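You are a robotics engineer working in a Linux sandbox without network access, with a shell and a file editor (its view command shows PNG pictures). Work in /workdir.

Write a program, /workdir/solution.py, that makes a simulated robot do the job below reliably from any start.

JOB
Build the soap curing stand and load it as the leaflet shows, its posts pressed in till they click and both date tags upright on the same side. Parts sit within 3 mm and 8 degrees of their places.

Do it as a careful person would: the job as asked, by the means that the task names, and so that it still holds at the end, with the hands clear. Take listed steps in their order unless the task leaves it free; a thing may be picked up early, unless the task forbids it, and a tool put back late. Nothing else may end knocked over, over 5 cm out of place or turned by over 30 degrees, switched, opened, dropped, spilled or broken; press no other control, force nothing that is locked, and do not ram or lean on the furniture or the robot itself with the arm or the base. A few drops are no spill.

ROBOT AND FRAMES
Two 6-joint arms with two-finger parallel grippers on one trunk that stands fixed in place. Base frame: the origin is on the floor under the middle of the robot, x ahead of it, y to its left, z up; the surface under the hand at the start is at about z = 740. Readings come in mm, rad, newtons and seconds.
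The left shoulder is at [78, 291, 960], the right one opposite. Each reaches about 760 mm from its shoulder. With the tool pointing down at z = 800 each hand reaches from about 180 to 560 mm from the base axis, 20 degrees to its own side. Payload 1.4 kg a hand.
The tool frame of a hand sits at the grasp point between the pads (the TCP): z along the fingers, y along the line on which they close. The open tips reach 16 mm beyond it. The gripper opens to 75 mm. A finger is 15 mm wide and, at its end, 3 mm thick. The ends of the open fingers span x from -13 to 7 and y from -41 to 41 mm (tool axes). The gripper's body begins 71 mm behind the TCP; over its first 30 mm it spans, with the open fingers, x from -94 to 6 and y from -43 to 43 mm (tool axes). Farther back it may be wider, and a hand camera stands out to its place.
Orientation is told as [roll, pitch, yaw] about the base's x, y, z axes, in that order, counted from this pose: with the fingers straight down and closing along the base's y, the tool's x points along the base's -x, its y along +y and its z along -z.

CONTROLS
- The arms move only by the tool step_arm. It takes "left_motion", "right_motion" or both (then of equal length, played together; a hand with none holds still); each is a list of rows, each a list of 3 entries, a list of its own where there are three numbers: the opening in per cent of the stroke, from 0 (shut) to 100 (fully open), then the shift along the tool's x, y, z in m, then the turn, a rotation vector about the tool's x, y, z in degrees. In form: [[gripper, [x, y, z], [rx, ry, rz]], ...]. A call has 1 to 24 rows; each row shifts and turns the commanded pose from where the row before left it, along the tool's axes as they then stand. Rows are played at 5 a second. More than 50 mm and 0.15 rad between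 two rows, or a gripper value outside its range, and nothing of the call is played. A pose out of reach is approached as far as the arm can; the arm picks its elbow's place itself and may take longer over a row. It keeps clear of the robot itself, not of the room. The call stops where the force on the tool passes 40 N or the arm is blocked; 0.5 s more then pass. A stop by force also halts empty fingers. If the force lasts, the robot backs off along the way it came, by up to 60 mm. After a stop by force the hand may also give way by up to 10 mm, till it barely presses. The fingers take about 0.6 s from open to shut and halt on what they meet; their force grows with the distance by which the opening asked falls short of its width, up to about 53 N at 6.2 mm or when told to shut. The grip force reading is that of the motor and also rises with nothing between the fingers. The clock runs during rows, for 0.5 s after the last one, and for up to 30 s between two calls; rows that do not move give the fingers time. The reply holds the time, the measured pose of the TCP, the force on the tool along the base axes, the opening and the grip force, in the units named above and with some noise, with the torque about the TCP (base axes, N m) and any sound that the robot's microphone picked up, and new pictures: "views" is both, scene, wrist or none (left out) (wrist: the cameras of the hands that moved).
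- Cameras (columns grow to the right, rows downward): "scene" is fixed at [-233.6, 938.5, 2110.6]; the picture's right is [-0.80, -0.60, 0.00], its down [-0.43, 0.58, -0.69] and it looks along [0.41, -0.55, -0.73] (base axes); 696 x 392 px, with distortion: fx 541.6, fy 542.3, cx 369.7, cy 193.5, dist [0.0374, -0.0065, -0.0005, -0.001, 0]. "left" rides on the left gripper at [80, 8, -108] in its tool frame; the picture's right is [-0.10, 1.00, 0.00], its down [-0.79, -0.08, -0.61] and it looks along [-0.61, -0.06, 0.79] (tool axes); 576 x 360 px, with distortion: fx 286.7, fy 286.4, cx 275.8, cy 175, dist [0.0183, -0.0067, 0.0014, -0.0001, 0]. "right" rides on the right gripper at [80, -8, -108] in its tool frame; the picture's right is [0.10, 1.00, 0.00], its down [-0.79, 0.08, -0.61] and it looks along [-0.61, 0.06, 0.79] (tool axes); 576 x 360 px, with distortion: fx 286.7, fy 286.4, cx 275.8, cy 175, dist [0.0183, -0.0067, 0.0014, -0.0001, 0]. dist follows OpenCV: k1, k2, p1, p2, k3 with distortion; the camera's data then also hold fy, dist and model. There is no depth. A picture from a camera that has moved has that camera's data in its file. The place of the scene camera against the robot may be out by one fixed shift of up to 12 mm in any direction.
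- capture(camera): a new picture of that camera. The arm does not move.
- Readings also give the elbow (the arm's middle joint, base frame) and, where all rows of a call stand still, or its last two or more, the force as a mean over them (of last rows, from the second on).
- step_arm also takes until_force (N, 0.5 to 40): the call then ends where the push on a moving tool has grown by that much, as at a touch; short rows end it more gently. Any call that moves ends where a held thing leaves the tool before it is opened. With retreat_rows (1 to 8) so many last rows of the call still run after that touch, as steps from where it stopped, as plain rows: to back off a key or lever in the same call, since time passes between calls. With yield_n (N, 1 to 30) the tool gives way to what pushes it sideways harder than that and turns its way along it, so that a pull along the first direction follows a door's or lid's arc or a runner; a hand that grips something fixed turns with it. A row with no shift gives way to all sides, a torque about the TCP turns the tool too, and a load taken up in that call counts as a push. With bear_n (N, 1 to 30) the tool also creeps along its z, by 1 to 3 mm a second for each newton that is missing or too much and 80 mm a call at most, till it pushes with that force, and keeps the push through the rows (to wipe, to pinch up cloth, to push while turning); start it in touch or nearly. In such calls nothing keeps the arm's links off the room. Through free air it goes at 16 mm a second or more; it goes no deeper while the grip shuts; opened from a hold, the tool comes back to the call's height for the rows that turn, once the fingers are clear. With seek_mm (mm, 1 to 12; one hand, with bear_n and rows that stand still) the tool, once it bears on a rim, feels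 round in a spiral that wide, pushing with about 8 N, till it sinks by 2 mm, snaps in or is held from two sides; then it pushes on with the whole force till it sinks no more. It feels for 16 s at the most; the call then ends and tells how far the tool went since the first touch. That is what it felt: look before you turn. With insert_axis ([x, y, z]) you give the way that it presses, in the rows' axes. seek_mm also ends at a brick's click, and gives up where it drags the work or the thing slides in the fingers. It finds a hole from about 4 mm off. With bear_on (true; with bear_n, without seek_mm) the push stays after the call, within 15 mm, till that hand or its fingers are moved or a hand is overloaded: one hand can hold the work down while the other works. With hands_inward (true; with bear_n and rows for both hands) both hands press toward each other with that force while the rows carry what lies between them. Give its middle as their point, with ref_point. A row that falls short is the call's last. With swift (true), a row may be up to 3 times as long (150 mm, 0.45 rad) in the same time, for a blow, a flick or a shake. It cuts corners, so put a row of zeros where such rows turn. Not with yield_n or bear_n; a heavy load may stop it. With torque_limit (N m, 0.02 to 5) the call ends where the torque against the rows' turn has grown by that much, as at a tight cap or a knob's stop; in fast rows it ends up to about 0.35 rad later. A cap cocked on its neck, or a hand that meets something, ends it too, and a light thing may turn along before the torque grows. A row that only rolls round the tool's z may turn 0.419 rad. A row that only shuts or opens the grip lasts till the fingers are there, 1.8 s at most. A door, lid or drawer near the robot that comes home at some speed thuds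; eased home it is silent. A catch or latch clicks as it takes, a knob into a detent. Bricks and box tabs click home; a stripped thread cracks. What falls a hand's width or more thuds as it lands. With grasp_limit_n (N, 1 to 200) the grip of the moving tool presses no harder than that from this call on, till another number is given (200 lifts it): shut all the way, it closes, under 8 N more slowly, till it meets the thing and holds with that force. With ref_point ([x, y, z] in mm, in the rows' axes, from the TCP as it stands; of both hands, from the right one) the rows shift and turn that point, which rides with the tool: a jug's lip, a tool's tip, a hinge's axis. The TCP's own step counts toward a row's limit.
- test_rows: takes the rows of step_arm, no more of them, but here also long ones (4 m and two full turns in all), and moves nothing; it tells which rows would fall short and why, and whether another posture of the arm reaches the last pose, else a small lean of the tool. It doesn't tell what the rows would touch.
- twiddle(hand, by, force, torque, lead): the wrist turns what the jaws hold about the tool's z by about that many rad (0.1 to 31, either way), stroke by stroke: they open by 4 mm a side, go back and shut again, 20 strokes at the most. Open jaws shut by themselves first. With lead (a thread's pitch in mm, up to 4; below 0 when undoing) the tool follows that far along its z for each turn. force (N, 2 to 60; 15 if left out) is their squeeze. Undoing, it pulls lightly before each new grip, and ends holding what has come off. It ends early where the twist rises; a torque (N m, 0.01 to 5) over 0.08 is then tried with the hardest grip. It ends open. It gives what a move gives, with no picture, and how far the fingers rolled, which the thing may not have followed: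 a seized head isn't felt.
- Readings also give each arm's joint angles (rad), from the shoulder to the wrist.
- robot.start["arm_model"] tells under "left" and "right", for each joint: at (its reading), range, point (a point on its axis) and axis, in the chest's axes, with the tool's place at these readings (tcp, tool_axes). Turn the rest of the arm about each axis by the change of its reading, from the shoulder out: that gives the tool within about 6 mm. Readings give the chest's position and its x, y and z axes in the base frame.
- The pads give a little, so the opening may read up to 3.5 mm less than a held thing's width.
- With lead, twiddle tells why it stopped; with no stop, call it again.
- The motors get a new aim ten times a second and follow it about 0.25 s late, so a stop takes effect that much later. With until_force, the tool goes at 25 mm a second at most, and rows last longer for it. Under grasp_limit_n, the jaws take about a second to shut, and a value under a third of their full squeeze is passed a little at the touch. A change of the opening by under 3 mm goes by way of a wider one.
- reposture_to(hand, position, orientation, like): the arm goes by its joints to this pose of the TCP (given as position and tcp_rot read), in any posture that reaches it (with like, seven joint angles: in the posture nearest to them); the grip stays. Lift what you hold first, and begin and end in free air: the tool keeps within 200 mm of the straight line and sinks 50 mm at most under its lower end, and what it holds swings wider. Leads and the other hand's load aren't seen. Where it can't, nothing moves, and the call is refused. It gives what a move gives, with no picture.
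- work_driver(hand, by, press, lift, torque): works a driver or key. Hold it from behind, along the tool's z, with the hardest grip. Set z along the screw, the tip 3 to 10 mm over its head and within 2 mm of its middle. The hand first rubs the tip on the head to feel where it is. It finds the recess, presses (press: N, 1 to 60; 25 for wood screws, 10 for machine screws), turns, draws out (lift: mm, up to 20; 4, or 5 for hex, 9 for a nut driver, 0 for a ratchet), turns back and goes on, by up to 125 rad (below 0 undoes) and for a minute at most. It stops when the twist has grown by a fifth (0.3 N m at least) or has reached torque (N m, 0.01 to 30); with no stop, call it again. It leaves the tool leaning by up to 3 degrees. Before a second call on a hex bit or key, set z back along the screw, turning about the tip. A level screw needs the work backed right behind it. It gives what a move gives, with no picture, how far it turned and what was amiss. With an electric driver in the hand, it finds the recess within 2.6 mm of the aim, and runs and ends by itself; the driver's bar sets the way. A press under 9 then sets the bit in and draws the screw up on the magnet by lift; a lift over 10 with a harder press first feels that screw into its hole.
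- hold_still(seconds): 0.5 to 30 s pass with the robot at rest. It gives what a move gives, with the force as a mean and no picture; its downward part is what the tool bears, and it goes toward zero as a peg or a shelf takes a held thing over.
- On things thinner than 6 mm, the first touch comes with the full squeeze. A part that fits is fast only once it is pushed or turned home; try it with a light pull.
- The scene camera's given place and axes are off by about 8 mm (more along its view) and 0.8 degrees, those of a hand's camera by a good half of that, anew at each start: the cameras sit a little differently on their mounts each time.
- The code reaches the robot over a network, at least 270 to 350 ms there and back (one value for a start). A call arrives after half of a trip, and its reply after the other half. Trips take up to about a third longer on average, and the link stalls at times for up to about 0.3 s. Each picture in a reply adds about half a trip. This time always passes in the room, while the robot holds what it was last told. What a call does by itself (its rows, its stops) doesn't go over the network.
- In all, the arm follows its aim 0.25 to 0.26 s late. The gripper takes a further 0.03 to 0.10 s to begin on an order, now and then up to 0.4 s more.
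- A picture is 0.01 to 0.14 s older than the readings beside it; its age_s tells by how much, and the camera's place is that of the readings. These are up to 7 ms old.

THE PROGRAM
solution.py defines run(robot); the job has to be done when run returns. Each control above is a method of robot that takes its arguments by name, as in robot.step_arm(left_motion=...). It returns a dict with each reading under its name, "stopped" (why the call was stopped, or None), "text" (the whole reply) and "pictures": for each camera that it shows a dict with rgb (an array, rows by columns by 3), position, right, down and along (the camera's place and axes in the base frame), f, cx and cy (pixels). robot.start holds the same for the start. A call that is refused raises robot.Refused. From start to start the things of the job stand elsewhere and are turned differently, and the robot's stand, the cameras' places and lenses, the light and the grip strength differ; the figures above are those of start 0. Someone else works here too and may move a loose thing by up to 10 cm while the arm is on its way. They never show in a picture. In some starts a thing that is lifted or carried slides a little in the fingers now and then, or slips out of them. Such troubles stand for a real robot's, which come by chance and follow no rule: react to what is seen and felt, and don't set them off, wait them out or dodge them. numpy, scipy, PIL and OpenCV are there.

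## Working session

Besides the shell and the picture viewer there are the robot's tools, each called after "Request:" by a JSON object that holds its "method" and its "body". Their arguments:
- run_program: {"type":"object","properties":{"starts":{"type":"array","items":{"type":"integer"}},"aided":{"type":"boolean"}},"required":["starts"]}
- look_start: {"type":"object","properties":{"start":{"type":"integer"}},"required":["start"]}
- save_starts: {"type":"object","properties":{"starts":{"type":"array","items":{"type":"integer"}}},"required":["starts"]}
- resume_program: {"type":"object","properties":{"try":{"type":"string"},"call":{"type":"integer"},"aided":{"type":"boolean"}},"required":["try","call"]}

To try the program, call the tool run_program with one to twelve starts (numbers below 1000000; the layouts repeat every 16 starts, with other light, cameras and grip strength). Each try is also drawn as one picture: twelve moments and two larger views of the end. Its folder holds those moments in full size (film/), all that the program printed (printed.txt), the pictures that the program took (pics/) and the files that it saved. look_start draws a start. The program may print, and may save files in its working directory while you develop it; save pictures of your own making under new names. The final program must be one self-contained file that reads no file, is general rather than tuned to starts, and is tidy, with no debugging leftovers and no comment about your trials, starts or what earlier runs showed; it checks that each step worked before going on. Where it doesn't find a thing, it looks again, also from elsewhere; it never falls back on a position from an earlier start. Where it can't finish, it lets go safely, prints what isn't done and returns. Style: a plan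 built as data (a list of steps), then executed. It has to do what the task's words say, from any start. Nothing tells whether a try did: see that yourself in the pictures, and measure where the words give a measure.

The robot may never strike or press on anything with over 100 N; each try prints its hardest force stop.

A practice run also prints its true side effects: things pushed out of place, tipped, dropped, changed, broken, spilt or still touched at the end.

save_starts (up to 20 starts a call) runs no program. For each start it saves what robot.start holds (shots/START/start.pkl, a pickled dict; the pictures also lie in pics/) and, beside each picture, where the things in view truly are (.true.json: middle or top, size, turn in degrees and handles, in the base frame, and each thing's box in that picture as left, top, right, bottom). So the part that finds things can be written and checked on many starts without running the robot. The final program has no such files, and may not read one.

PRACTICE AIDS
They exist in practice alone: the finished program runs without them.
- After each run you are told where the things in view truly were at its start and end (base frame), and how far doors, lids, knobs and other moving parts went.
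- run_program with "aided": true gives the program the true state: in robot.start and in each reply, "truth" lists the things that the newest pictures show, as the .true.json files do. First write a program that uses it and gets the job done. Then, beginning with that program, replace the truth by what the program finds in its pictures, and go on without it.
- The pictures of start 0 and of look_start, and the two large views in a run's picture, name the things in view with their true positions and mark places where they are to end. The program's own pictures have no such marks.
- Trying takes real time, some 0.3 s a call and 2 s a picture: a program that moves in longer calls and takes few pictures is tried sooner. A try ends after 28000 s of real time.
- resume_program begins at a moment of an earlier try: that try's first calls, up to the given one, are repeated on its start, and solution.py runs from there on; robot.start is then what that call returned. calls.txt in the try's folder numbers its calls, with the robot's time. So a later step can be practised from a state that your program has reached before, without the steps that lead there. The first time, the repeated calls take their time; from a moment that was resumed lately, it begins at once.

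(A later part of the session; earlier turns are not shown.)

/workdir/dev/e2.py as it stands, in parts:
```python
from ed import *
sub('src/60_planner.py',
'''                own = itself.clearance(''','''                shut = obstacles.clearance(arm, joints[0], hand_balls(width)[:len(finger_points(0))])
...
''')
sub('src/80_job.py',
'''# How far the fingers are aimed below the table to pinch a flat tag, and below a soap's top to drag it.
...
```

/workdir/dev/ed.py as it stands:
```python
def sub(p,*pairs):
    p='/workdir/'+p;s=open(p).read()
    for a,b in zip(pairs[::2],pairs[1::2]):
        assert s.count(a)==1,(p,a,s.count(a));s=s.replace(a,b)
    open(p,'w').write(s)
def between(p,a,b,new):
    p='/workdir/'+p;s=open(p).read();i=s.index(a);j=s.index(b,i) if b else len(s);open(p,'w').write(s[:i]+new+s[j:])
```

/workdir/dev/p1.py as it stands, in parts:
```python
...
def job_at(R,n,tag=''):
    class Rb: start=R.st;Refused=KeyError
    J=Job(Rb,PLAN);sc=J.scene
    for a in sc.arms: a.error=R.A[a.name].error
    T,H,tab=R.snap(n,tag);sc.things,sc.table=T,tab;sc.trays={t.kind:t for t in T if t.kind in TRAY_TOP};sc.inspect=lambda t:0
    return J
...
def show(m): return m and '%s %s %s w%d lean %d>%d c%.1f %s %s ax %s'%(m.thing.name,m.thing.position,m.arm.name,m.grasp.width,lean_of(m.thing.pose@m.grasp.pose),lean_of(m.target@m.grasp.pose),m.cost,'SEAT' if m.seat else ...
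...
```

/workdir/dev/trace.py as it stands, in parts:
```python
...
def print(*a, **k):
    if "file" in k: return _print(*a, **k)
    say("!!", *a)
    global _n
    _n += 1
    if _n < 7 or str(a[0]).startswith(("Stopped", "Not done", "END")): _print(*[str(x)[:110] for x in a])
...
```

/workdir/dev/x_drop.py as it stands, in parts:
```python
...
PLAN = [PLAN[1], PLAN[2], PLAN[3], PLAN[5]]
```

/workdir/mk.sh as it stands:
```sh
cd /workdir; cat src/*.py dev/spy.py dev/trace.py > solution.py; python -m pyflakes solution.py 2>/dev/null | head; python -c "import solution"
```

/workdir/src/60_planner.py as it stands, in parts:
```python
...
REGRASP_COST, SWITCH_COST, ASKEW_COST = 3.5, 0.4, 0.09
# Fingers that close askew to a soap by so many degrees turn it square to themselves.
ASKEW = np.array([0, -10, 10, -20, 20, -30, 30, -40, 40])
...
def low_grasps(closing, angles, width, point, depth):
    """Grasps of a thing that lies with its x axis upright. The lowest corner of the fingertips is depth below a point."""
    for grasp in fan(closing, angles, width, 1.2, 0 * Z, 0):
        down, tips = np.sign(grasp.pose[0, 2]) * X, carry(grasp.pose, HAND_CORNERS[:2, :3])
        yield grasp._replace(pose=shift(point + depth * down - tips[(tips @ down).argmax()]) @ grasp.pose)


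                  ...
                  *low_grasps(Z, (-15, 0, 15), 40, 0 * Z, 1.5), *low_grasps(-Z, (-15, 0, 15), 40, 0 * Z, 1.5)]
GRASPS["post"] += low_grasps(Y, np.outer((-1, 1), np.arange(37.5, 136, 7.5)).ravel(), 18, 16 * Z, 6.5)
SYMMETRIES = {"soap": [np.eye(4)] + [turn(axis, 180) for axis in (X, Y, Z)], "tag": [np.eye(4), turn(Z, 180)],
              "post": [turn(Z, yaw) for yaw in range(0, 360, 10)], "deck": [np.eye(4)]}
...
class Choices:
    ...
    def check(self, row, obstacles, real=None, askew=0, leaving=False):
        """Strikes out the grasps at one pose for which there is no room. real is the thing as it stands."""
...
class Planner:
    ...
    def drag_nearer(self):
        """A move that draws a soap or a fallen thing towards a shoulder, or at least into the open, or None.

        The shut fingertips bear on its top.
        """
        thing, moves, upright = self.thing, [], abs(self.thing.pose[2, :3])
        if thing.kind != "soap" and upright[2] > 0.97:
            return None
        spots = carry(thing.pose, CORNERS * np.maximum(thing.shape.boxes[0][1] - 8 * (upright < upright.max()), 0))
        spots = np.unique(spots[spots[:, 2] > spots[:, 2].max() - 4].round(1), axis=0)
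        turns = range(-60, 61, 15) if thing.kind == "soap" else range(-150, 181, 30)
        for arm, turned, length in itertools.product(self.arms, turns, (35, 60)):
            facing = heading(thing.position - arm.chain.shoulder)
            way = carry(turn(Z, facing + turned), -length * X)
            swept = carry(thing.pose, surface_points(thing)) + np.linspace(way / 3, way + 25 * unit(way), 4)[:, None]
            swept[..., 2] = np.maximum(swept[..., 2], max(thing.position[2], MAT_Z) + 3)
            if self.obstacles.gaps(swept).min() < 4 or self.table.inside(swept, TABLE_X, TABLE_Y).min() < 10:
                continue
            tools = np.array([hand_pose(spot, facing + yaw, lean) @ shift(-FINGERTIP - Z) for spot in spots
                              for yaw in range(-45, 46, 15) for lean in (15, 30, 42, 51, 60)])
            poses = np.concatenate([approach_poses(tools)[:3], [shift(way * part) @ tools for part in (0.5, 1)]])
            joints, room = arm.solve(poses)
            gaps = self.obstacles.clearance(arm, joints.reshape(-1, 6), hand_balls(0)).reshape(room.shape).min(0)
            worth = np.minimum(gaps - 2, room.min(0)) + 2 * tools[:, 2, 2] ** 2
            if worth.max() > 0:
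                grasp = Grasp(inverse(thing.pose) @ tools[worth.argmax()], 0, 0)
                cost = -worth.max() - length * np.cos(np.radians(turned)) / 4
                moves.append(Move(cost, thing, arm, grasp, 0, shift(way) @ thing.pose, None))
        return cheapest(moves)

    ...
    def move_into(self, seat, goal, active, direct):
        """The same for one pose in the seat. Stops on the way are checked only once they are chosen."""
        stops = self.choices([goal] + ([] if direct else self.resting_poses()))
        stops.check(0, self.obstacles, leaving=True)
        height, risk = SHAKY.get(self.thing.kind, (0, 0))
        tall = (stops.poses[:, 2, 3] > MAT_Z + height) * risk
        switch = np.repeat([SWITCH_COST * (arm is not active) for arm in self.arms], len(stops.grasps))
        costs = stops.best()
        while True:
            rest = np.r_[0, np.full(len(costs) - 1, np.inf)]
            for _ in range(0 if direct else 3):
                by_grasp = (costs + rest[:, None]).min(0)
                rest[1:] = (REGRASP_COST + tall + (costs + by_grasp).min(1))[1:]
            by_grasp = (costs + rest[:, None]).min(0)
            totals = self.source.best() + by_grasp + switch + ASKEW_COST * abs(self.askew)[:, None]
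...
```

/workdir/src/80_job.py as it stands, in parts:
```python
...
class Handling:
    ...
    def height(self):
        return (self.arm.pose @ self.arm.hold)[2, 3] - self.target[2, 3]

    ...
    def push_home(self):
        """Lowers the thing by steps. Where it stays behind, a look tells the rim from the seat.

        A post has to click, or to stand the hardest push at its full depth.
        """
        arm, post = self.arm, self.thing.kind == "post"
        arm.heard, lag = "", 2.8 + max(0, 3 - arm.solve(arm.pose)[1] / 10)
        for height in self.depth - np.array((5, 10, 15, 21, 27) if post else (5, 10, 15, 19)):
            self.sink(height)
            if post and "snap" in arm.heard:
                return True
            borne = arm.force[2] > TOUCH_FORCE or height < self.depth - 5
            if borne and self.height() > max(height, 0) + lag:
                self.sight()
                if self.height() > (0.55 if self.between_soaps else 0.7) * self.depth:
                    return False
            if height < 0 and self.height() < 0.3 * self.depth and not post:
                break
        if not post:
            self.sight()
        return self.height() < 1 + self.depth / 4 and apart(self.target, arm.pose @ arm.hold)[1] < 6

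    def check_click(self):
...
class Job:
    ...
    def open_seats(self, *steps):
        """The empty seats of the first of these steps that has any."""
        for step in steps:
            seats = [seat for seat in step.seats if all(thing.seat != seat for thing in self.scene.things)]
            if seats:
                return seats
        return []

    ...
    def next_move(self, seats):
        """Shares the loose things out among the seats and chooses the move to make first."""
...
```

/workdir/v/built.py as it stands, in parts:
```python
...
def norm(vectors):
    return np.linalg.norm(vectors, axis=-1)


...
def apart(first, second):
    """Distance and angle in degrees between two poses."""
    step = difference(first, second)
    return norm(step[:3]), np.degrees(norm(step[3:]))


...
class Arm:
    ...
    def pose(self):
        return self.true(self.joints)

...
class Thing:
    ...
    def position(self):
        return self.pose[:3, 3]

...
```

```bash
cd /workdir; for s in 50 57; do echo == $s; grep "MOVE\|!!\|FOUND\|HOME\|TEST" runs/027_start$s/log.txt | cut -c1-160 | uniq -c -w 28 | cut -c6- | head -70; done
```

```text
== 50
 1   FOUND [('honey soap', [481.0, -450.0, 771.0], [0.0, -0.0, 1.0], False), ('honey soap', [321.0, -677.0, 768.0], [0.1, -0.02, 0.99], False), ('honey soap', [475
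 1 MOVE post [347.4   6.8 802.5] right w18 lean 15>14 askew 0 cost 0.5 SEAT [ 568.2 -385.3  805. ]
 1 TEST drop post
 1 !! Trying again: the post slipped out of the fingers
 1   FOUND [] lost ['post']
 1   FOUND [('post', [386.0, -371.0, 768.0], [-0.92, -0.03, 0.38], False)] lost []
 1 MOVE post [347.7  59.1 802.8] right w18 lean 15>14 askew 0 cost 0.1 SEAT [ 568.2 -385.3  805. ]
 1 TEST drop post
 1 !! Trying again: the post slipped out of the fingers
12   FOUND [] lost ['post']
 1   FOUND [('post', [358.0, -27.0, 798.0], [-0.42, -0.02, 0.91], False)] lost []
 1 MOVE post [347.8 111.7 807.4] right w18 lean 16>14 askew 0 cost 0.1 SEAT [ 568.2 -385.3  805. ]
 1 TEST drop post
 1 !! Trying again: the post slipped out of the fingers
 1   FOUND [('post', [442.0, 118.0, 759.0], [-1.0, -0.01, 0.0], False), ('post', [337.0, 138.0, 759.0], [-1.0, 0.0, 0.01], False)] lost []
 1 MOVE post [347.2 164.5 807.1] right w18 lean 22>22 askew 0 cost 0.1 SEAT [ 568.2 -385.3  805. ]
 1 TEST drop post
 1 !! Trying again: the post slipped out of the fingers
 1   FOUND [] lost ['post']
 1   FOUND [('post', [444.0, 67.0, 804.0], [0.0, 0.01, 1.0], False)] lost []
 1 MOVE post [443.6  66.6 804. ] right w18 lean 23>22 askew 0 cost 0.1 SEAT [ 500.2 -385.1  805. ]
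 1   HOME post 0.5 snap
 1 MOVE post [ 386.3 -370.7  767.5] right w18 lean -14>52 askew 0 cost 4.1 SEAT [ 568.2 -385.3  805. ]
 1 !! Trying again: the post is not seen in its place
22   FOUND [] lost ['post']
 1   FOUND [('post', [718.0, -309.0, 748.0], [-0.99, -0.02, -0.17], False)] lost []
 1 MOVE post [443.1 115.3 757.6] right w18 lean 37>37 askew 0 cost 10.2 STAGE [412.7 166.9 755. ]
 1 MOVE post [417.  165.7 759.2] left w18 lean 44>-45 askew 0 cost 2.6 SEAT [501.3 -60.9 805. ]
 1   HOME post -4.3 
 1 !! Trying again: the post gives no click
 1 MOVE post [497.6 -80.2 845.9] left w16 lean -45>-43 askew 0 cost 1.0 STAGE [532.7  31.9 803. ]
 1 !! Trying again: the post is not seen in its place
 1   FOUND [] lost []
 1 MOVE post [531.   28.5 799.1] left w18 lean 51>-37 askew 0 cost 10.8 STAGE [412.7 166.9 755. ]
 1 MOVE post [406.5 147.3 755.3] right w18 lean 37>-52 askew 0 cost 4.1 SEAT [569.3 -61.1 805. ]
 1   HOME post -1.8 
 1 !! Trying again: the post gives no click
 1 MOVE post [565.8 -78.3 832.9] right w16 lean -53>37 askew 0 cost 1.9 STAGE [487.7   1.9 755. ]
 1 MOVE post [488.3   0.2 757.3] left w18 lean 36>-52 askew 0 cost 4.5 SEAT [501.3 -60.9 805. ]
 1 !! Trying again: the base is not seen in its place
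 1   FOUND [('base', [534.0, -240.0, 746.0], [0.0, 0.0, 1.0], False)] lost []
 1 MOVE post [174.5 511.4 996.5] left w16 lean 9>-52 askew 0 cost 1.4 SEAT [494.8 -79.3 805. ]
 1   HOME post 2.7 snap
15 !! Trying again: the post can't be taken
 1 !! Stopped: too many tries have failed
 1 !! Not done: press the four posts in till they click
 1 !! END calls 635 cpu 434 troubles 26 seated 2
== 57
 1   FOUND [('honey soap', [663.0, -370.0, 767.0], [-0.13, 0.03, 0.99], False), ('honey soap', [496.0, -514.0, 770.0], [0.14, -0.07, 0.99], False), ('honey soap', 
 1 MOVE post [396.4 315.4 803.8] left w18 lean 29>29 askew 0 cost 1.0 SEAT [617.8  91.  805. ]
 1 TEST drop post
 1 !! Trying again: the post slipped out of the fingers
 1   FOUND [('post', [613.0, 128.0, 795.0], [-0.03, 0.01, -1.0], False)] lost []
 1 MOVE post [395.9 210.7 803.5] right w18 lean 37>37 askew 0 cost 2.0 SEAT [ 618.4 -233.2  805. ]
 1 !! Trying again: the post is not seen in its place
 1   FOUND [] lost ['post']
 1   FOUND [] lost []
 1 MOVE post [395.4 209.9 805.4] right w18 lean 37>37 askew 0 cost 1.5 SEAT [ 618.4 -233.2  805. ]
 1 TEST drop post
 1 !! Trying again: the post slipped out of the fingers
 1   FOUND [('post', [466.0, 106.0, 802.0], [-0.0, 0.01, 1.0], False)] lost []
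 1 MOVE post [466.4 106.3 802.1] right w18 lean 30>29 askew 0 cost 0.8 SEAT [ 618.4 -233.2  805. ]
 1   HOME post -0.4 snap
 1 MOVE post [395.4 157.5 805.6] right w18 lean 22>22 askew 0 cost 0.5 SEAT [ 550.4 -233.3  805. ]
 1 TEST drop post
 1 !! Trying again: the post slipped out of the fingers
 1   FOUND [('post', [515.0, 3.0, 757.0], [-1.0, 0.0, 0.03], False)] lost []
 1 MOVE post [394.7 261.2 805.3] right w18 lean 45>45 askew 0 cost 2.2 SEAT [ 550.4 -233.3  805. ]
 1 TEST drop post
 1 !! Trying again: the post slipped out of the fingers
 1   FOUND [] lost ['post']
 1   FOUND [('post', [401.0, 240.0, 817.0], [-0.0, 0.01, 1.0], False)] lost []
 1 MOVE post [400.6 240.1 817.1] right w18 lean 45>45 askew 0 cost 2.0 SEAT [ 550.4 -233.3  805. ]
 1   HOME post -0.5 snap
 1 MOVE post [515.    2.7 757. ] left w18 lean 35>-52 askew 0 cost 4.7 SEAT [549.8  90.9 805. ]
 1   HOME post -6.9 
 1 !! Trying again: the post gives no click
 1 MOVE post [531.1  88.8 816.1] left w16 lean -47>37 askew 0 cost 1.6 STAGE [494.1 138.9 755. ]
 1 !! Trying again: the post has moved too far in the fingers
 1 MOVE post [503.2 141.2 791. ] left w16 lean 37>37 askew 0 cost 1.3 STAGE [494.1 138.9 766.4]
 1 !! Trying again: the post is not seen in its place
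 1   FOUND [('post', [460.0, 138.0, 755.0], [-1.0, 0.01, -0.01], False)] lost []
 1 MOVE post [459.8 137.9 755.3] left w18 lean 7>7 askew 0 cost 10.3 STAGE [479.1 288.9 755. ]
 1 MOVE post [478.9 286.9 755.9] left w18 lean 52>-37 askew 0 cost 3.5 SEAT [540.2  87.3 805. ]
 1   HOME post -1.3 
 1 !! Trying again: the post gives no click
 1 MOVE post [542.1  87.3 831.2] left w16 lean -36>-36 askew 0 cost 0.8 STAGE [494.1 138.9 803. ]
 1 !! Trying again: the post is not seen in its place
 1   FOUND [('post', [516.0, 184.0, 755.0], [-1.0, 0.05, -0.0], False)] lost []
 1 MOVE post [516.  184.  755.2] right w0 lean 42>42 askew 0 cost -19.9 STAGE [492.  158.6 755.2]
 1   FOUND [('post', [521.0, 178.0, 758.0], [-0.99, -0.13, -0.0], False)] lost []
 1 MOVE post [521.2 177.5 757.6] left w18 lean 7>7 askew 0 cost 11.0 STAGE [494.1 138.9 755. ]
 1 MOVE post [492.1 137.  754.9] left w18 lean 37>-52 askew 0 cost 3.8 SEAT [540.2  87.3 805. ]
 1   HOME post -1.2 snap
 1 MOVE rose soap [480.1 202.1 773.9] left w22 lean 22>22 askew 0 cost 0.9 STAGE [614.1 438.9 765. ]
14 !! Trying again: the post can't be taken
 1 !! Stopped: too many tries have failed
 1 !! Not done: press the four posts in till they click
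 1 !! END calls 480 cpu 242 troubles 26 seated 3
```

```bash
cd /workdir; for s in 51 59; do echo == $s; grep "MOVE\|!!\|FOUND\|HOME\|TEST" runs/027_start$s/log.txt | cut -c1-150 | uniq -c -w 28 | cut -c6- | tail -n +2 | head -64; done; grep -A22 "MOVE post \[515.    2.7" runs/027_start57/log.txt | cut -c1-140;  grep -B32 -m1 "no click" runs/027_start57/log.txt | grep -v picture | cut -c1-140
```

```text
== 51
 1 MOVE post [347.8 314.8 803.1] left w18 lean 22>22 askew 0 cost 0.8 SEAT [588.2  83.6 805. ]
 1 TEST drop post
 1 !! Trying again: the post slipped out of the fingers
 1   FOUND [('post', [544.0, 197.0, 754.0], [-1.0, 0.02, 0.01], False)] lost []
 1 MOVE post [346.6 210.  801.7] right w18 lean 29>29 askew 0 cost 1.2 SEAT [ 580.1 -240.5  805. ]
 1 TEST drop post
 1 !! Trying again: the post slipped out of the fingers
 1   FOUND [('post', [498.0, 188.0, 785.0], [-0.79, -0.01, 0.61], False)] lost []
 1 MOVE post [346.2 157.  801.9] right w18 lean 21>22 askew 0 cost 0.5 SEAT [ 580.1 -240.5  805. ]
 1 TEST drop post
 1 !! Trying again: the post slipped out of the fingers
 1   FOUND [('post', [458.0, 43.0, 802.0], [-0.01, 0.0, 1.0], False)] lost []
 1 MOVE post [458.4  42.5 802.1] right w18 lean 22>22 askew 0 cost 0.1 SEAT [ 580.1 -240.5  805. ]
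 1   HOME post -0.1 snap
 1 MOVE post [348.5 263.6 806.2] left w18 lean 15>14 askew 0 cost 0.5 SEAT [520.2  85.3 805. ]
 1 TEST drop post
 1   HOME post 9.1 snap
 1 MOVE post [498.3 187.7 785.1] right w18 lean 44>-7 askew 0 cost 1.2 SEAT [ 512.1 -238.8  805. ]
 1 !! Trying again: the post is not seen in its place
 1   FOUND [('post', [340.0, 278.0, 763.0], [-1.0, 0.0, 0.03], False)] lost []
 1 MOVE post [544.4 196.4 757.7] left w18 lean 14>15 askew 0 cost 11.1 STAGE [547.2 318.4 755. ]
 1 MOVE post [548.  319.5 755.7] left w18 lean 44>-45 askew 0 cost 4.3 SEAT [588.2  83.6 805. ]
 1   HOME post 3.5 snap
 1 MOVE post [340.2 277.5 763.2] right w0 lean 60>60 askew 0 cost -23.5 STAGE [314.  223.5 763.2]
11   FOUND [] lost ['post']
 1   FOUND [('post', [378.0, 67.0, 794.0], [-0.32, 0.03, -0.95], False)] lost []
 1 MOVE post [378.5  67.3 793.7] right w18 lean -34>37 askew 0 cost 11.9 STAGE [ 517.2 -461.6  755. ]
 1 !! Trying again: the post is not seen in its place
 2   FOUND [] lost ['post']
 1   FOUND [('post', [408.0, -245.0, 785.0], [-0.86, -0.01, -0.51], False)] lost []
 1 MOVE post [ 408.  -244.6  784.8] right w18 lean 0>29 askew 0 cost 11.5 STAGE [ 517.2 -356.6  755. ]
 1 !! Trying again: the post is not seen in its place
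 1   FOUND [] lost ['post']
 1   FOUND [('post', [364.0, -215.0, 811.0], [-0.45, 0.02, 0.89], False)] lost []
 1 MOVE post [ 364.3 -214.9  811.5] right w18 lean 19>-7 askew 0 cost 0.3 SEAT [ 512.1 -238.8  805. ]
 1 !! Trying again: the post is not seen in its place
 1   FOUND [] lost ['post']
 1   FOUND [] lost []
 1 MOVE post [ 363.7 -215.4  812. ] right w18 lean 19>-7 askew 0 cost 0.3 SEAT [ 512.1 -238.8  805. ]
 1 !! Trying again: the post was not gripped well
 1   FOUND [] lost ['post']
 1   FOUND [] lost []
 1 MOVE post [ 363.7 -215.8  812.3] left w0 lean 42>42 askew 0 cost -26.1 STAGE [ 333.2 -164.1  812.3]
 1   FOUND [('post', [398.0, -264.0, 771.0], [-0.88, -0.02, 0.47], False)] lost []
 1 MOVE post [ 398.4 -264.2  771. ] right w18 lean -9>52 askew 0 cost 3.7 SEAT [ 512.1 -238.8  805. ]
 1 !! Trying again: the post is not seen in its place
13   FOUND [] lost ['post']
 1   FOUND [('post', [353.0, -233.0, 806.0], [-0.39, -0.01, -0.92], False)] lost []
 1 MOVE post [ 352.8 -232.5  806.2] right w18 lean -37>29 askew 0 cost 10.7 STAGE [ 517.2 -356.6  755. ]
 1 !! Trying again: the post is not seen in its place
 1   FOUND [] lost ['post']
 1   FOUND [('post', [363.0, -215.0, 813.0], [-0.46, 0.02, 0.89], False)] lost []
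 1 MOVE post [ 363.4 -215.5  812.6] right w18 lean 42>14 askew 0 cost 0.3 SEAT [ 512.1 -238.8  805. ]
 1 !! Trying again: the post is not seen in its place
 1   FOUND [('post', [347.0, -39.0, 828.0], [-0.96, 0.0, 0.29], False)] lost []
 1 MOVE post [346.9 -39.  828.2] right w18 lean 28>-45 askew 0 cost 0.8 SEAT [ 512.1 -238.8  805. ]
 1 !! Trying again: the post is not seen in its place
 9   FOUND [] lost ['post']
 1   FOUND [('post', [780.0, 196.0, 780.0], [-0.81, 0.01, 0.59], False)] lost []
 1 MOVE post [779.7 195.5 780.1] left w0 lean 60>60 askew 0 cost -22.3 STAGE [720.4 204.1 780.1]
 1 !! Trying again: the post is not seen in its place
 2   FOUND [] lost ['post']
 1   FOUND [('post', [780.0, 196.0, 780.0], [-0.81, 0.0, 0.59], False)] lost []
 1 MOVE post [779.8 195.7 779.7] left w0 lean 60>60 askew 0 cost -22.3 STAGE [720.4 204.3 779.7]
== 59
 1 MOVE post [296.6 259.2 802.7] left w18 lean 14>14 askew 0 cost 0.1 SEAT [518.4 139.5 805. ]
 1 TEST drop post
 1   HOME post 9.8 snap
 1 MOVE post [296.7 206.7 802.1] right w18 lean 22>22 askew 0 cost 0.7 SEAT [ 518.1 -184.7  805. ]
 1 TEST drop post
 1 !! Trying again: the post slipped out of the fingers
 1   FOUND [('post', [403.0, 23.0, 755.0], [-1.0, 0.01, 0.01], False)] lost []
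 1 MOVE post [296.5 311.8 802.5] left w18 lean 15>14 askew 0 cost 0.5 SEAT [450.4 139.6 805. ]
 1 TEST drop post
 1 !! Trying again: the post slipped out of the fingers
 1   FOUND [('post', [424.0, 210.0, 755.0], [-1.0, -0.0, 0.01], False)] lost []
 1 MOVE post [296.9 363.9 802.9] left w18 lean 14>14 askew 0 cost 0.1 SEAT [450.4 139.6 805. ]
 1 TEST drop post
 1 !! Trying again: the post slipped out of the fingers
 1   FOUND [('post', [429.0, 224.0, 766.0], [-0.96, 0.04, -0.28], False), ('post', [414.0, 202.0, 755.0], [-0.67, 0.74, 0.01], False)] lost []
 1 MOVE post [414.3 201.9 755.4] left w18 lean 15>15 askew 0 cost 11.1 STAGE [379.3 264.4 755. ]
 1 MOVE post [376.9 266.4 755.6] left w18 lean -36>52 askew 0 cost 4.3 SEAT [ 518.1 -184.7  805. ]
 1   HOME post -4.1 snap
 1 MOVE post [428.9 223.6 766.2] left w18 lean 6>22 askew 0 cost 10.0 STAGE [394.3 249.4 755. ]
 1 MOVE post [436.5 214.3 766.1] left w18 lean 5>22 askew 0 cost 10.1 STAGE [394.3 249.4 755. ]
 1 !! Trying again: the post was not gripped well
 1   FOUND [('post', [436.0, 209.0, 754.0], [-1.0, 0.02, 0.01], False)] lost []
 1 MOVE post [435.9 209.2 753.7] left w18 lean 36>-52 askew 0 cost 3.9 SEAT [450.4 139.6 805. ]
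 1   HOME post 1.2 snap
 1 MOVE post [402.4  23.4 754.6] left w0 lean 15>15 askew 0 cost -16.1 STAGE [411.7  82.7 754.6]
11   FOUND [] lost ['post']
 1   FOUND [('post', [398.0, 35.0, 756.0], [-1.0, 0.01, 0.02], False)] lost []
 1 MOVE post [398.3  35.4 756. ] right w0 lean 15>15 askew 0 cost -17.1 STAGE [413.6 -22.6 756. ]
 1   FOUND [('post', [332.0, 131.0, 766.0], [-0.97, -0.01, -0.23], False)] lost []
 1 MOVE post [331.7 130.7 766. ] right w18 lean 16>29 askew 0 cost 10.9 STAGE [ 439.3 -275.6  755. ]
 1 MOVE post [330.1 142.5 765.9] right w18 lean 24>37 askew 0 cost 11.0 STAGE [ 439.3 -275.6  755. ]
 1 !! Trying again: the post was not gripped well
 1   FOUND [] lost ['post']
 1   FOUND [('post', [301.0, 338.0, 767.0], [-0.96, -0.02, 0.27], False)] lost []
 1 MOVE post [301.2 337.7 766.6] left w18 lean -21>52 askew 0 cost 4.0 SEAT [ 450.1 -184.6  805. ]
 1 !! Trying again: the post is not seen in its place
 2   FOUND [] lost ['post']
 1   FOUND [] lost []
 1 MOVE post [301.2 338.5 767.4] left w18 lean -21>52 askew 0 cost 3.9 SEAT [ 450.1 -184.6  805. ]
 1 !! Trying again: the post was not gripped well
 2   FOUND [] lost ['post']
 1   FOUND [] lost []
 1 MOVE post [301.2 339.3 768. ] left w18 lean -21>52 askew 0 cost 3.7 SEAT [ 450.1 -184.6  805. ]
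 1 !! Trying again: the post was not gripped well
 2   FOUND [] lost ['post']
 1   FOUND [] lost []
 1 MOVE post [301.4 339.3 768. ] right w0 lean 51>51 askew 0 cost -25.8 STAGE [280.2 283.2 768. ]
 1   FOUND [] lost ['post']
 1   FOUND [('post', [396.0, 29.0, 754.0], [-1.0, 0.0, 0.01], False)] lost []
 1 MOVE post [396.   28.5 754.3] left w0 lean 15>15 askew 0 cost -17.6 STAGE [405.3  87.8 754.3]
 1   FOUND [('post', [395.0, 29.0, 755.0], [-1.0, 0.0, -0.02], False)] lost []
 1 MOVE post [395.3  29.3 754.5] left w0 lean 15>15 askew 0 cost -18.9 STAGE [404.6  88.6 754.5]
 1   FOUND [('post', [394.0, 30.0, 755.0], [-1.0, 0.0, -0.0], False)] lost []
 1 MOVE post [393.5  29.5 754.7] left w0 lean 15>15 askew 0 cost -18.2 STAGE [402.9  88.8 754.7]
 1   FOUND [] lost ['post']
 1   FOUND [('post', [389.0, 41.0, 757.0], [-1.0, 0.01, 0.0], False)] lost []
 1 MOVE post [389.2  41.  756.8] left w0 lean 15>15 askew 0 cost -19.0 STAGE [397.8 100.4 756.8]
 1   FOUND [('post', [388.0, 41.0, 754.0], [-1.0, 0.0, 0.01], False)] lost []
 1 MOVE post [387.7  41.5 753.8] right w0 lean 15>15 askew 0 cost -18.3 STAGE [404.4 -16.2 753.8]
 1   FOUND [('post', [388.0, 43.0, 755.0], [-1.0, 0.04, 0.0], False)] lost []
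 1 MOVE post [388.2  42.8 755.2] right w18 lean 44>-45 askew 0 cost 4.6 SEAT [ 450.1 -184.6  805. ]
 1   HOME post 3.9 snap
 1 !! END calls 497 cpu 316 troubles 8 seated 4
MOVE post [515.    2.7 757. ] left w18 lean 35>-52 askew 0 cost 4.7 SEAT [549.8  90.9 805. ]
   #151 t422/412/101 r n14  [ 249.8 -440.7 1022.3] F [ 0.2  0.7 -0.3] w 25.8 0.0  
   #152 t427/416/101 l n22  [507.1  32.3 832.6] F [-3.8  1.7  0.1] w 28.2 0.1  
   #153 picture left
  confirm post [-1.   5.5  0.6 -0.8 -0.2 -1.7] share 0.54 n71
   #154 t430/419/102 l n12 until=18 [511.8  21.7 775.3] F [-1.5  0.4  1.5] w 28.2 0.0  
   #155 t432/420/102 l n1 grasp=50 [512.6  21.2 775.5] F [-2.8  1.4  0.8] w 16.6 51.0  
   #156 t433/421/102 l n4  [512.6  20.8 797.3] F [ 0.1 -0.1 -0.9] w 16.6 51.0  
   #157 t439/426/102 l n24  [540.1  77.1 868.9] F [-1.7  3.1  2. ] w 16.5 51.1  
   #158 t440/427/102 l n2  [539.4  77.8 853.8] F [-0.7  1.8  0.8] w 16.5 50.8  
   #159 picture left
  load [ 0.6  0.4 -0.  -0.3  0.5 -0. ] share 0.48 n19 rel [-0.4  0.3 28.9 -0.7  0.4  0.2]
  tray [ 0.6 -3.8  2.  -0.1  0.4  0.1]
   #160 t442/430/102 l n3  [540.1  75.5 841.9] F [-2.3  2.9  1.8] w 16.5 50.8  
   #161 t443/431/102 l n3  [540.8  76.4 839.6] F [-2.1  0.2  3.8] w 16.5 51.1  
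  sunk to 7 [ 0.8  2.  12.7  0.7 -0.6 -0.2]
   #162 t445/433/102 l n2  [541.3  76.3 838.3] F [-5.2  0.9  4.4] w 16.5 51.1  
  sunk to 2 [ 1.6  2.1 11.7  1.6 -1.3 -0.1]
   #163 picture left
  load [ 0.4  0.3  0.4 -1.   1.3  0. ] share 0.36 n14 rel [ 0.9  2.6  6.7  0.9 -0.3 -0.1]
  tray [ 2.4 -2.2  1.9 -0.4  0.7  0.3]
  PECK post 12.2 
   #164 t447/437/102 l n4  [541.1  75.2 841. ] F [ 1.7 -0.7 -1.2] w 16.5 51.0  
  sunk to 26 [ 0.7  0.6 17.8 -1.1  0.4  0.3]
  load [ 1.2  0.9  0.5 -0.1  0.5 -0. ] share 0.35 n19 rel [ 0.4  1.1 18.1 -1.4  0.9  0.3]
  tray [-6.7 -8.4  2.6 -0.6  1.7  1.4]
   #233 t521/541/103 l n2  [530.9  69.1 842.4] F [-2.3  4.6  3.6] w 16.5 51.4  
   #234 t522/542/103 l n2  [531.3  69.2 842.4] F [-0.7  0.9  4.7] w 16.5 51.8  
   #235 t523/543/103 l n1  [531.8  70.3 842.4] F [-0.1  0.3  5.1] w 16.5 50.9  
   #236 t525/545/103 l n3  [532.7  71.1 839.9] F [-0.8  1.2  7.5] w 16.5 51.4  
  sunk to 7 [ 2.1  1.6 13.2  1.  -1.1 -0.1]
  load [ 2.4  2.   1.2  0.2  0.2 -0. ] share 0.46 n19 rel [ 2.1  2.5 13.5  1.1 -0.9 -0. ]
  tray [-5.1 -5.   0.6 -0.7  1.8  1.7]
  PECK post 15.3 
   #238 t526/547/103 l n2  [533.4  71.2 841.5] F [ 2.5 -3.3  3.6] w 16.5 51.3  
  sunk to 16 [ 1.8 -1.6 16.8  0.8 -1.3 -0.3]
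   #239 t528/549/103 l n2  [532.6  71.2 841.2] F [0.2 1.9 3.7] w 16.5 50.7  
   #240 t529/550/103 l n1  [531.6  71.7 841. ] F [ 2.1 -0.8  3.7] w 16.5 50.9  
   #241 t530/551/103 l n1  [530.8  71.6 840.5] F [-0.4  0.8  4.2] w 16.5 51.0  
   #242 t531/553/103 l n1  [523.1  74.7 828.8] F [-0.8  2.1  0.4] w 16.5 50.8  
   #243 t532/554/103 l n3  [522.5  74.9 822.9] F [-0.1 -0.6  3.9] w 16.5 50.8  
  sunk to 7 [-10.7   2.   -2.1  -0.1   3.9  -0.2]
   #244 t533/556/103 l n2  [522.4  75.3 822.5] F [-0.5  0.9  4.6] w 16.5 50.6  
  sunk to 2 [-10.6   2.5  -2.3   0.5   3.3  -0.3]
   #245 t534/557/103 l n2  [523.6  76.2 820.6] F [-3.1  2.6  6.1] w 16.5 50.9  
  sunk to -3 [-9.1  3.6 -3.9  1.4  2.4 -0.2]
   #246 t536/559/103 l n2  [524.7  77.  818.5] F [-3.1  2.5  8.3] w 16.5 51.1  
  sunk to -9 [-7.6  4.6 -5.8  2.2  1.5 -0.1]
   #247 t537/560/103 l n2  [525.4  77.9 817.2] F [ 0.4 -0.2  8.2] w 16.5 51.3  
  sunk to -15 [-6.6  5.6 -6.9  2.7  0.6 -0.1]
  HOME post -6.9 
   #248 t540/564/103 l n12  [522.7  76.2 836.3] F [ 0.6 -0.5 -0.6] w 16.5 51.3  
  sunk to 26 [-10.6   3.3  11.2  -0.    4.   -0.1]
!! Trying again: the post gives no click
```

```bash
cd /workdir; for d in runs/0{08,09,10,11,12,13,14,15,16,17,18,19,20,21,22,23}_*; do [ -f $d/log.txt ] && echo "$(basename $d) moves $(grep -c ^MOVE $d/log.txt) $(grep -h 'slipped\|moved too far' $d/log.txt | sed 's/!! Trying again: the //; s/ out of the fingers//; s/ in the fingers//' | tr '\n' ';')"; done | awk '{printf "%s | ", $0} END{print ""}' | fold -w 4000
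```

```text
008_start0 moves 36  | 008_start10 moves 8  | 008_start7 moves 56  | 009_start0 moves 20  | 009_start1 moves 13  | 009_start11 moves 39 orange tag slipped;orange tag slipped;orange tag slipped;orange tag slipped;orange tag slipped;orange tag slipped;orange tag slipped;orange tag slipped;orange tag slipped;orange tag slipped;orange tag slipped;orange tag slipped;orange tag slipped; | 009_start3 moves 8 charcoal soap slipped; | 009_start5 moves 26  | 009_start7 moves 20  | 012_start5 moves 0  | 013_start5 moves 0  | 014_start1 moves 7  | 014_start12 moves 10  | 014_start15 moves 27 clay soap slipped;clay soap has moved too far;clay soap slipped; | 014_start2 moves 29 clay soap slipped;clay soap has moved too far; | 014_start5 moves 21 charcoal soap has moved too far; | 014_start9 moves 25 clay soap has moved too far; | 015_start5 moves 0  | 016_start0 moves 2  | 016_start11 moves 2  | 016_start6 moves 2  | 016_start7 moves 2  | 017_start3 moves 29 charcoal soap has moved too far;charcoal soap has moved too far;charcoal soap has moved too far;rose soap slipped;orange tag has moved too far;orange tag has moved too far; | 017_start4 moves 31 blue tag has moved too far;rose soap slipped;rose soap slipped; | 017_start9 moves 22  | 019_start0 moves 1 blue tag slipped; | 019_start7 moves 11 blue tag slipped;post slipped;post slipped;post slipped;post slipped; | 020_start17 moves 38 charcoal soap slipped;charcoal soap slipped; | 020_start19 moves 38 charcoal soap slipped;deck has moved too far; | 020_start26 moves 23 blue tag slipped;orange tag has moved too far;orange tag has moved too far;orange tag has moved too far; | 020_start31 moves 33 clay soap has moved too far;honey soap slipped;orange tag has moved too far; | 021_start27 moves 19  | 021_start33 moves 29 clay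 soap slipped;rose soap slipped;orange tag slipped; | 021_start35 moves 19  | 021_start47 moves 35  | 022_start16 moves 21 charcoal soap slipped; | 022_start18 moves 24  | 022_start21 moves 22  | 022_start22 moves 20  | 023_start23 moves 20  | 023_start24 moves 24  | 023_start28 moves 21  | 023_start29 moves 20  | 023_start30 moves 19  | 023_start42 moves 21 deck slipped; | 
```

```bash
cd /workdir/dev; cat > e3.py <<'EOF'
from ed import *
sub('src/60_planner.py',
'''        The shut fingertips bear on its top.
        """
        thing, moves, upright = self.thing, [], abs(self.thing.pose[2, :3])
        if thing.kind != "soap" and upright[2] > 0.97:
            return None
''','''        The shut fingertips bear on its top. A lying post would roll away.
        """
        thing, moves, upright = self.thing, [], abs(self.thing.pose[2, :3])
        if thing.kind != "soap" and thing.pose[2, 2] > 0.97 or thing.kind == "post" and upright[2] < 0.4:
            return None
''',
'''GRASPS["post"] += low_grasps(Y, np.outer((-1, 1), np.arange(37.5, 136, 7.5)).ravel(), 18, 16 * Z, 6.5)
''','''GRASPS["post"] += [grasp._replace(cost=cost) for height, depth, cost in ((16, 6.5, 1.2), (28, 3.5, 2.5), (-24, 5, 2.5))
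                   for grasp in low_grasps(Y, np.outer((-1, 1), np.arange(37.5, 136, 7.5)).ravel(), 18, height * Z, depth)]
''',
'''        stops.check(0, self.obstacles, leaving=True)
''','''        stops.check(0, self.obstacles, leaving=True)
        if seat.kind == "post":
            stops.costs[0] += BLIND_COST * ((goal @ stops.copies)[..., 2, 0] > 0.4)
''',
'''# Fingers that close askew''','''# The cost of putting a post in with the hand between the camera and the hole.
BLIND_COST = 6.5
# Fingers that close askew''')
sub('src/80_job.py',
'''        return self.height() < 1 + self.depth / 4 and apart(self.target, arm.pose @ arm.hold)[1] < 6
''','''        held = arm.pose @ arm.hold
        beside = post and norm((held - self.target)[:2, 3]) > 4
        return self.height() < 1 + self.depth / 4 and apart(self.target, held)[1] < 6 and not beside
''')
EOF
python e3.py; cat > p5.py <<'EOF'
from p1 import *
for d,n in (('024_start44',418),('027_start57',470),('027_start59',330),('027_start51',250)):
    R=Run(d);n=max(x[0] for x in R.S if x[1] in('stock','move') and x[0]<=n);J=job_at(R,n,'');sc=J.scene
    print(d,[(t.position.round().tolist(),t.pose[2,2].round(1),bool(t.seat)) for t in sc.things if t.kind=='post'])
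    seats=J.open_seats(PLAN[2])[:sum(t.kind=='post' and not t.seat for t in sc.things)]
    for k in range(4):
        t0=time.time()
        try: m=J.next_move(seats)
        except Trouble as e: print(e);break
        print('  ',show(m),'%.0fs'%(time.time()-t0));m.thing.pose=m.target
        if m.seat or m.grasp.width==0: break
EOF
timeout 500 python p5.py
```

```text
024_start44 [([617.0, -335.0, 805.0], np.float64(1.0), True), ([550.0, -11.0, 805.0], np.float64(1.0), True), ([597.0, 142.0, 754.0], np.float64(0.0), False), ([549.0, -335.0, 805.0], np.float64(1.0), True)]
   post [597.08 142.34 754.16] left w18 lean -29>59 c5.5 SEAT [618.4  -11.08 805.  ] ax [0. 0. 1.] 2s
027_start57 [([612.0, 128.0, 795.0], np.float64(-1.0), False), ([618.0, -235.0, 805.0], np.float64(1.0), True), ([550.0, -237.0, 805.0], np.float64(1.0), True), ([540.0, 87.0, 805.0], np.float64(1.0), True)]
   post [612.3  127.53 795.27] left w18 lean 51>-37 c14.7 STAGE [479.07 153.86 755.  ] ax [-0.26 -0.97  0.  ] 14s
   post [479.07 153.86 755.  ] left w18 lean -30>59 c4.9 SEAT [608.18  89.32 805.  ] ax [0. 0. 1.] 2s
027_start59 [([518.0, 139.0, 805.0], np.float64(1.0), True), ([518.0, -185.0, 805.0], np.float64(1.0), True), ([450.0, 140.0, 805.0], np.float64(1.0), True)]Traceback (most recent call last):
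  File "/workdir/dev/p5.py", line 8, in <module>
    try: m=J.next_move(seats)
           ~~~~~~~~~~~^^^^^^^
  File "/workdir/v/built.py", line 2228, in next_move
    scene.inspect([pairs[0][0]])
                   ~~~~~^^^
IndexError: list index out of range
```

```bash
cd /workdir; sh mk.sh
```

```text
(no output)
```

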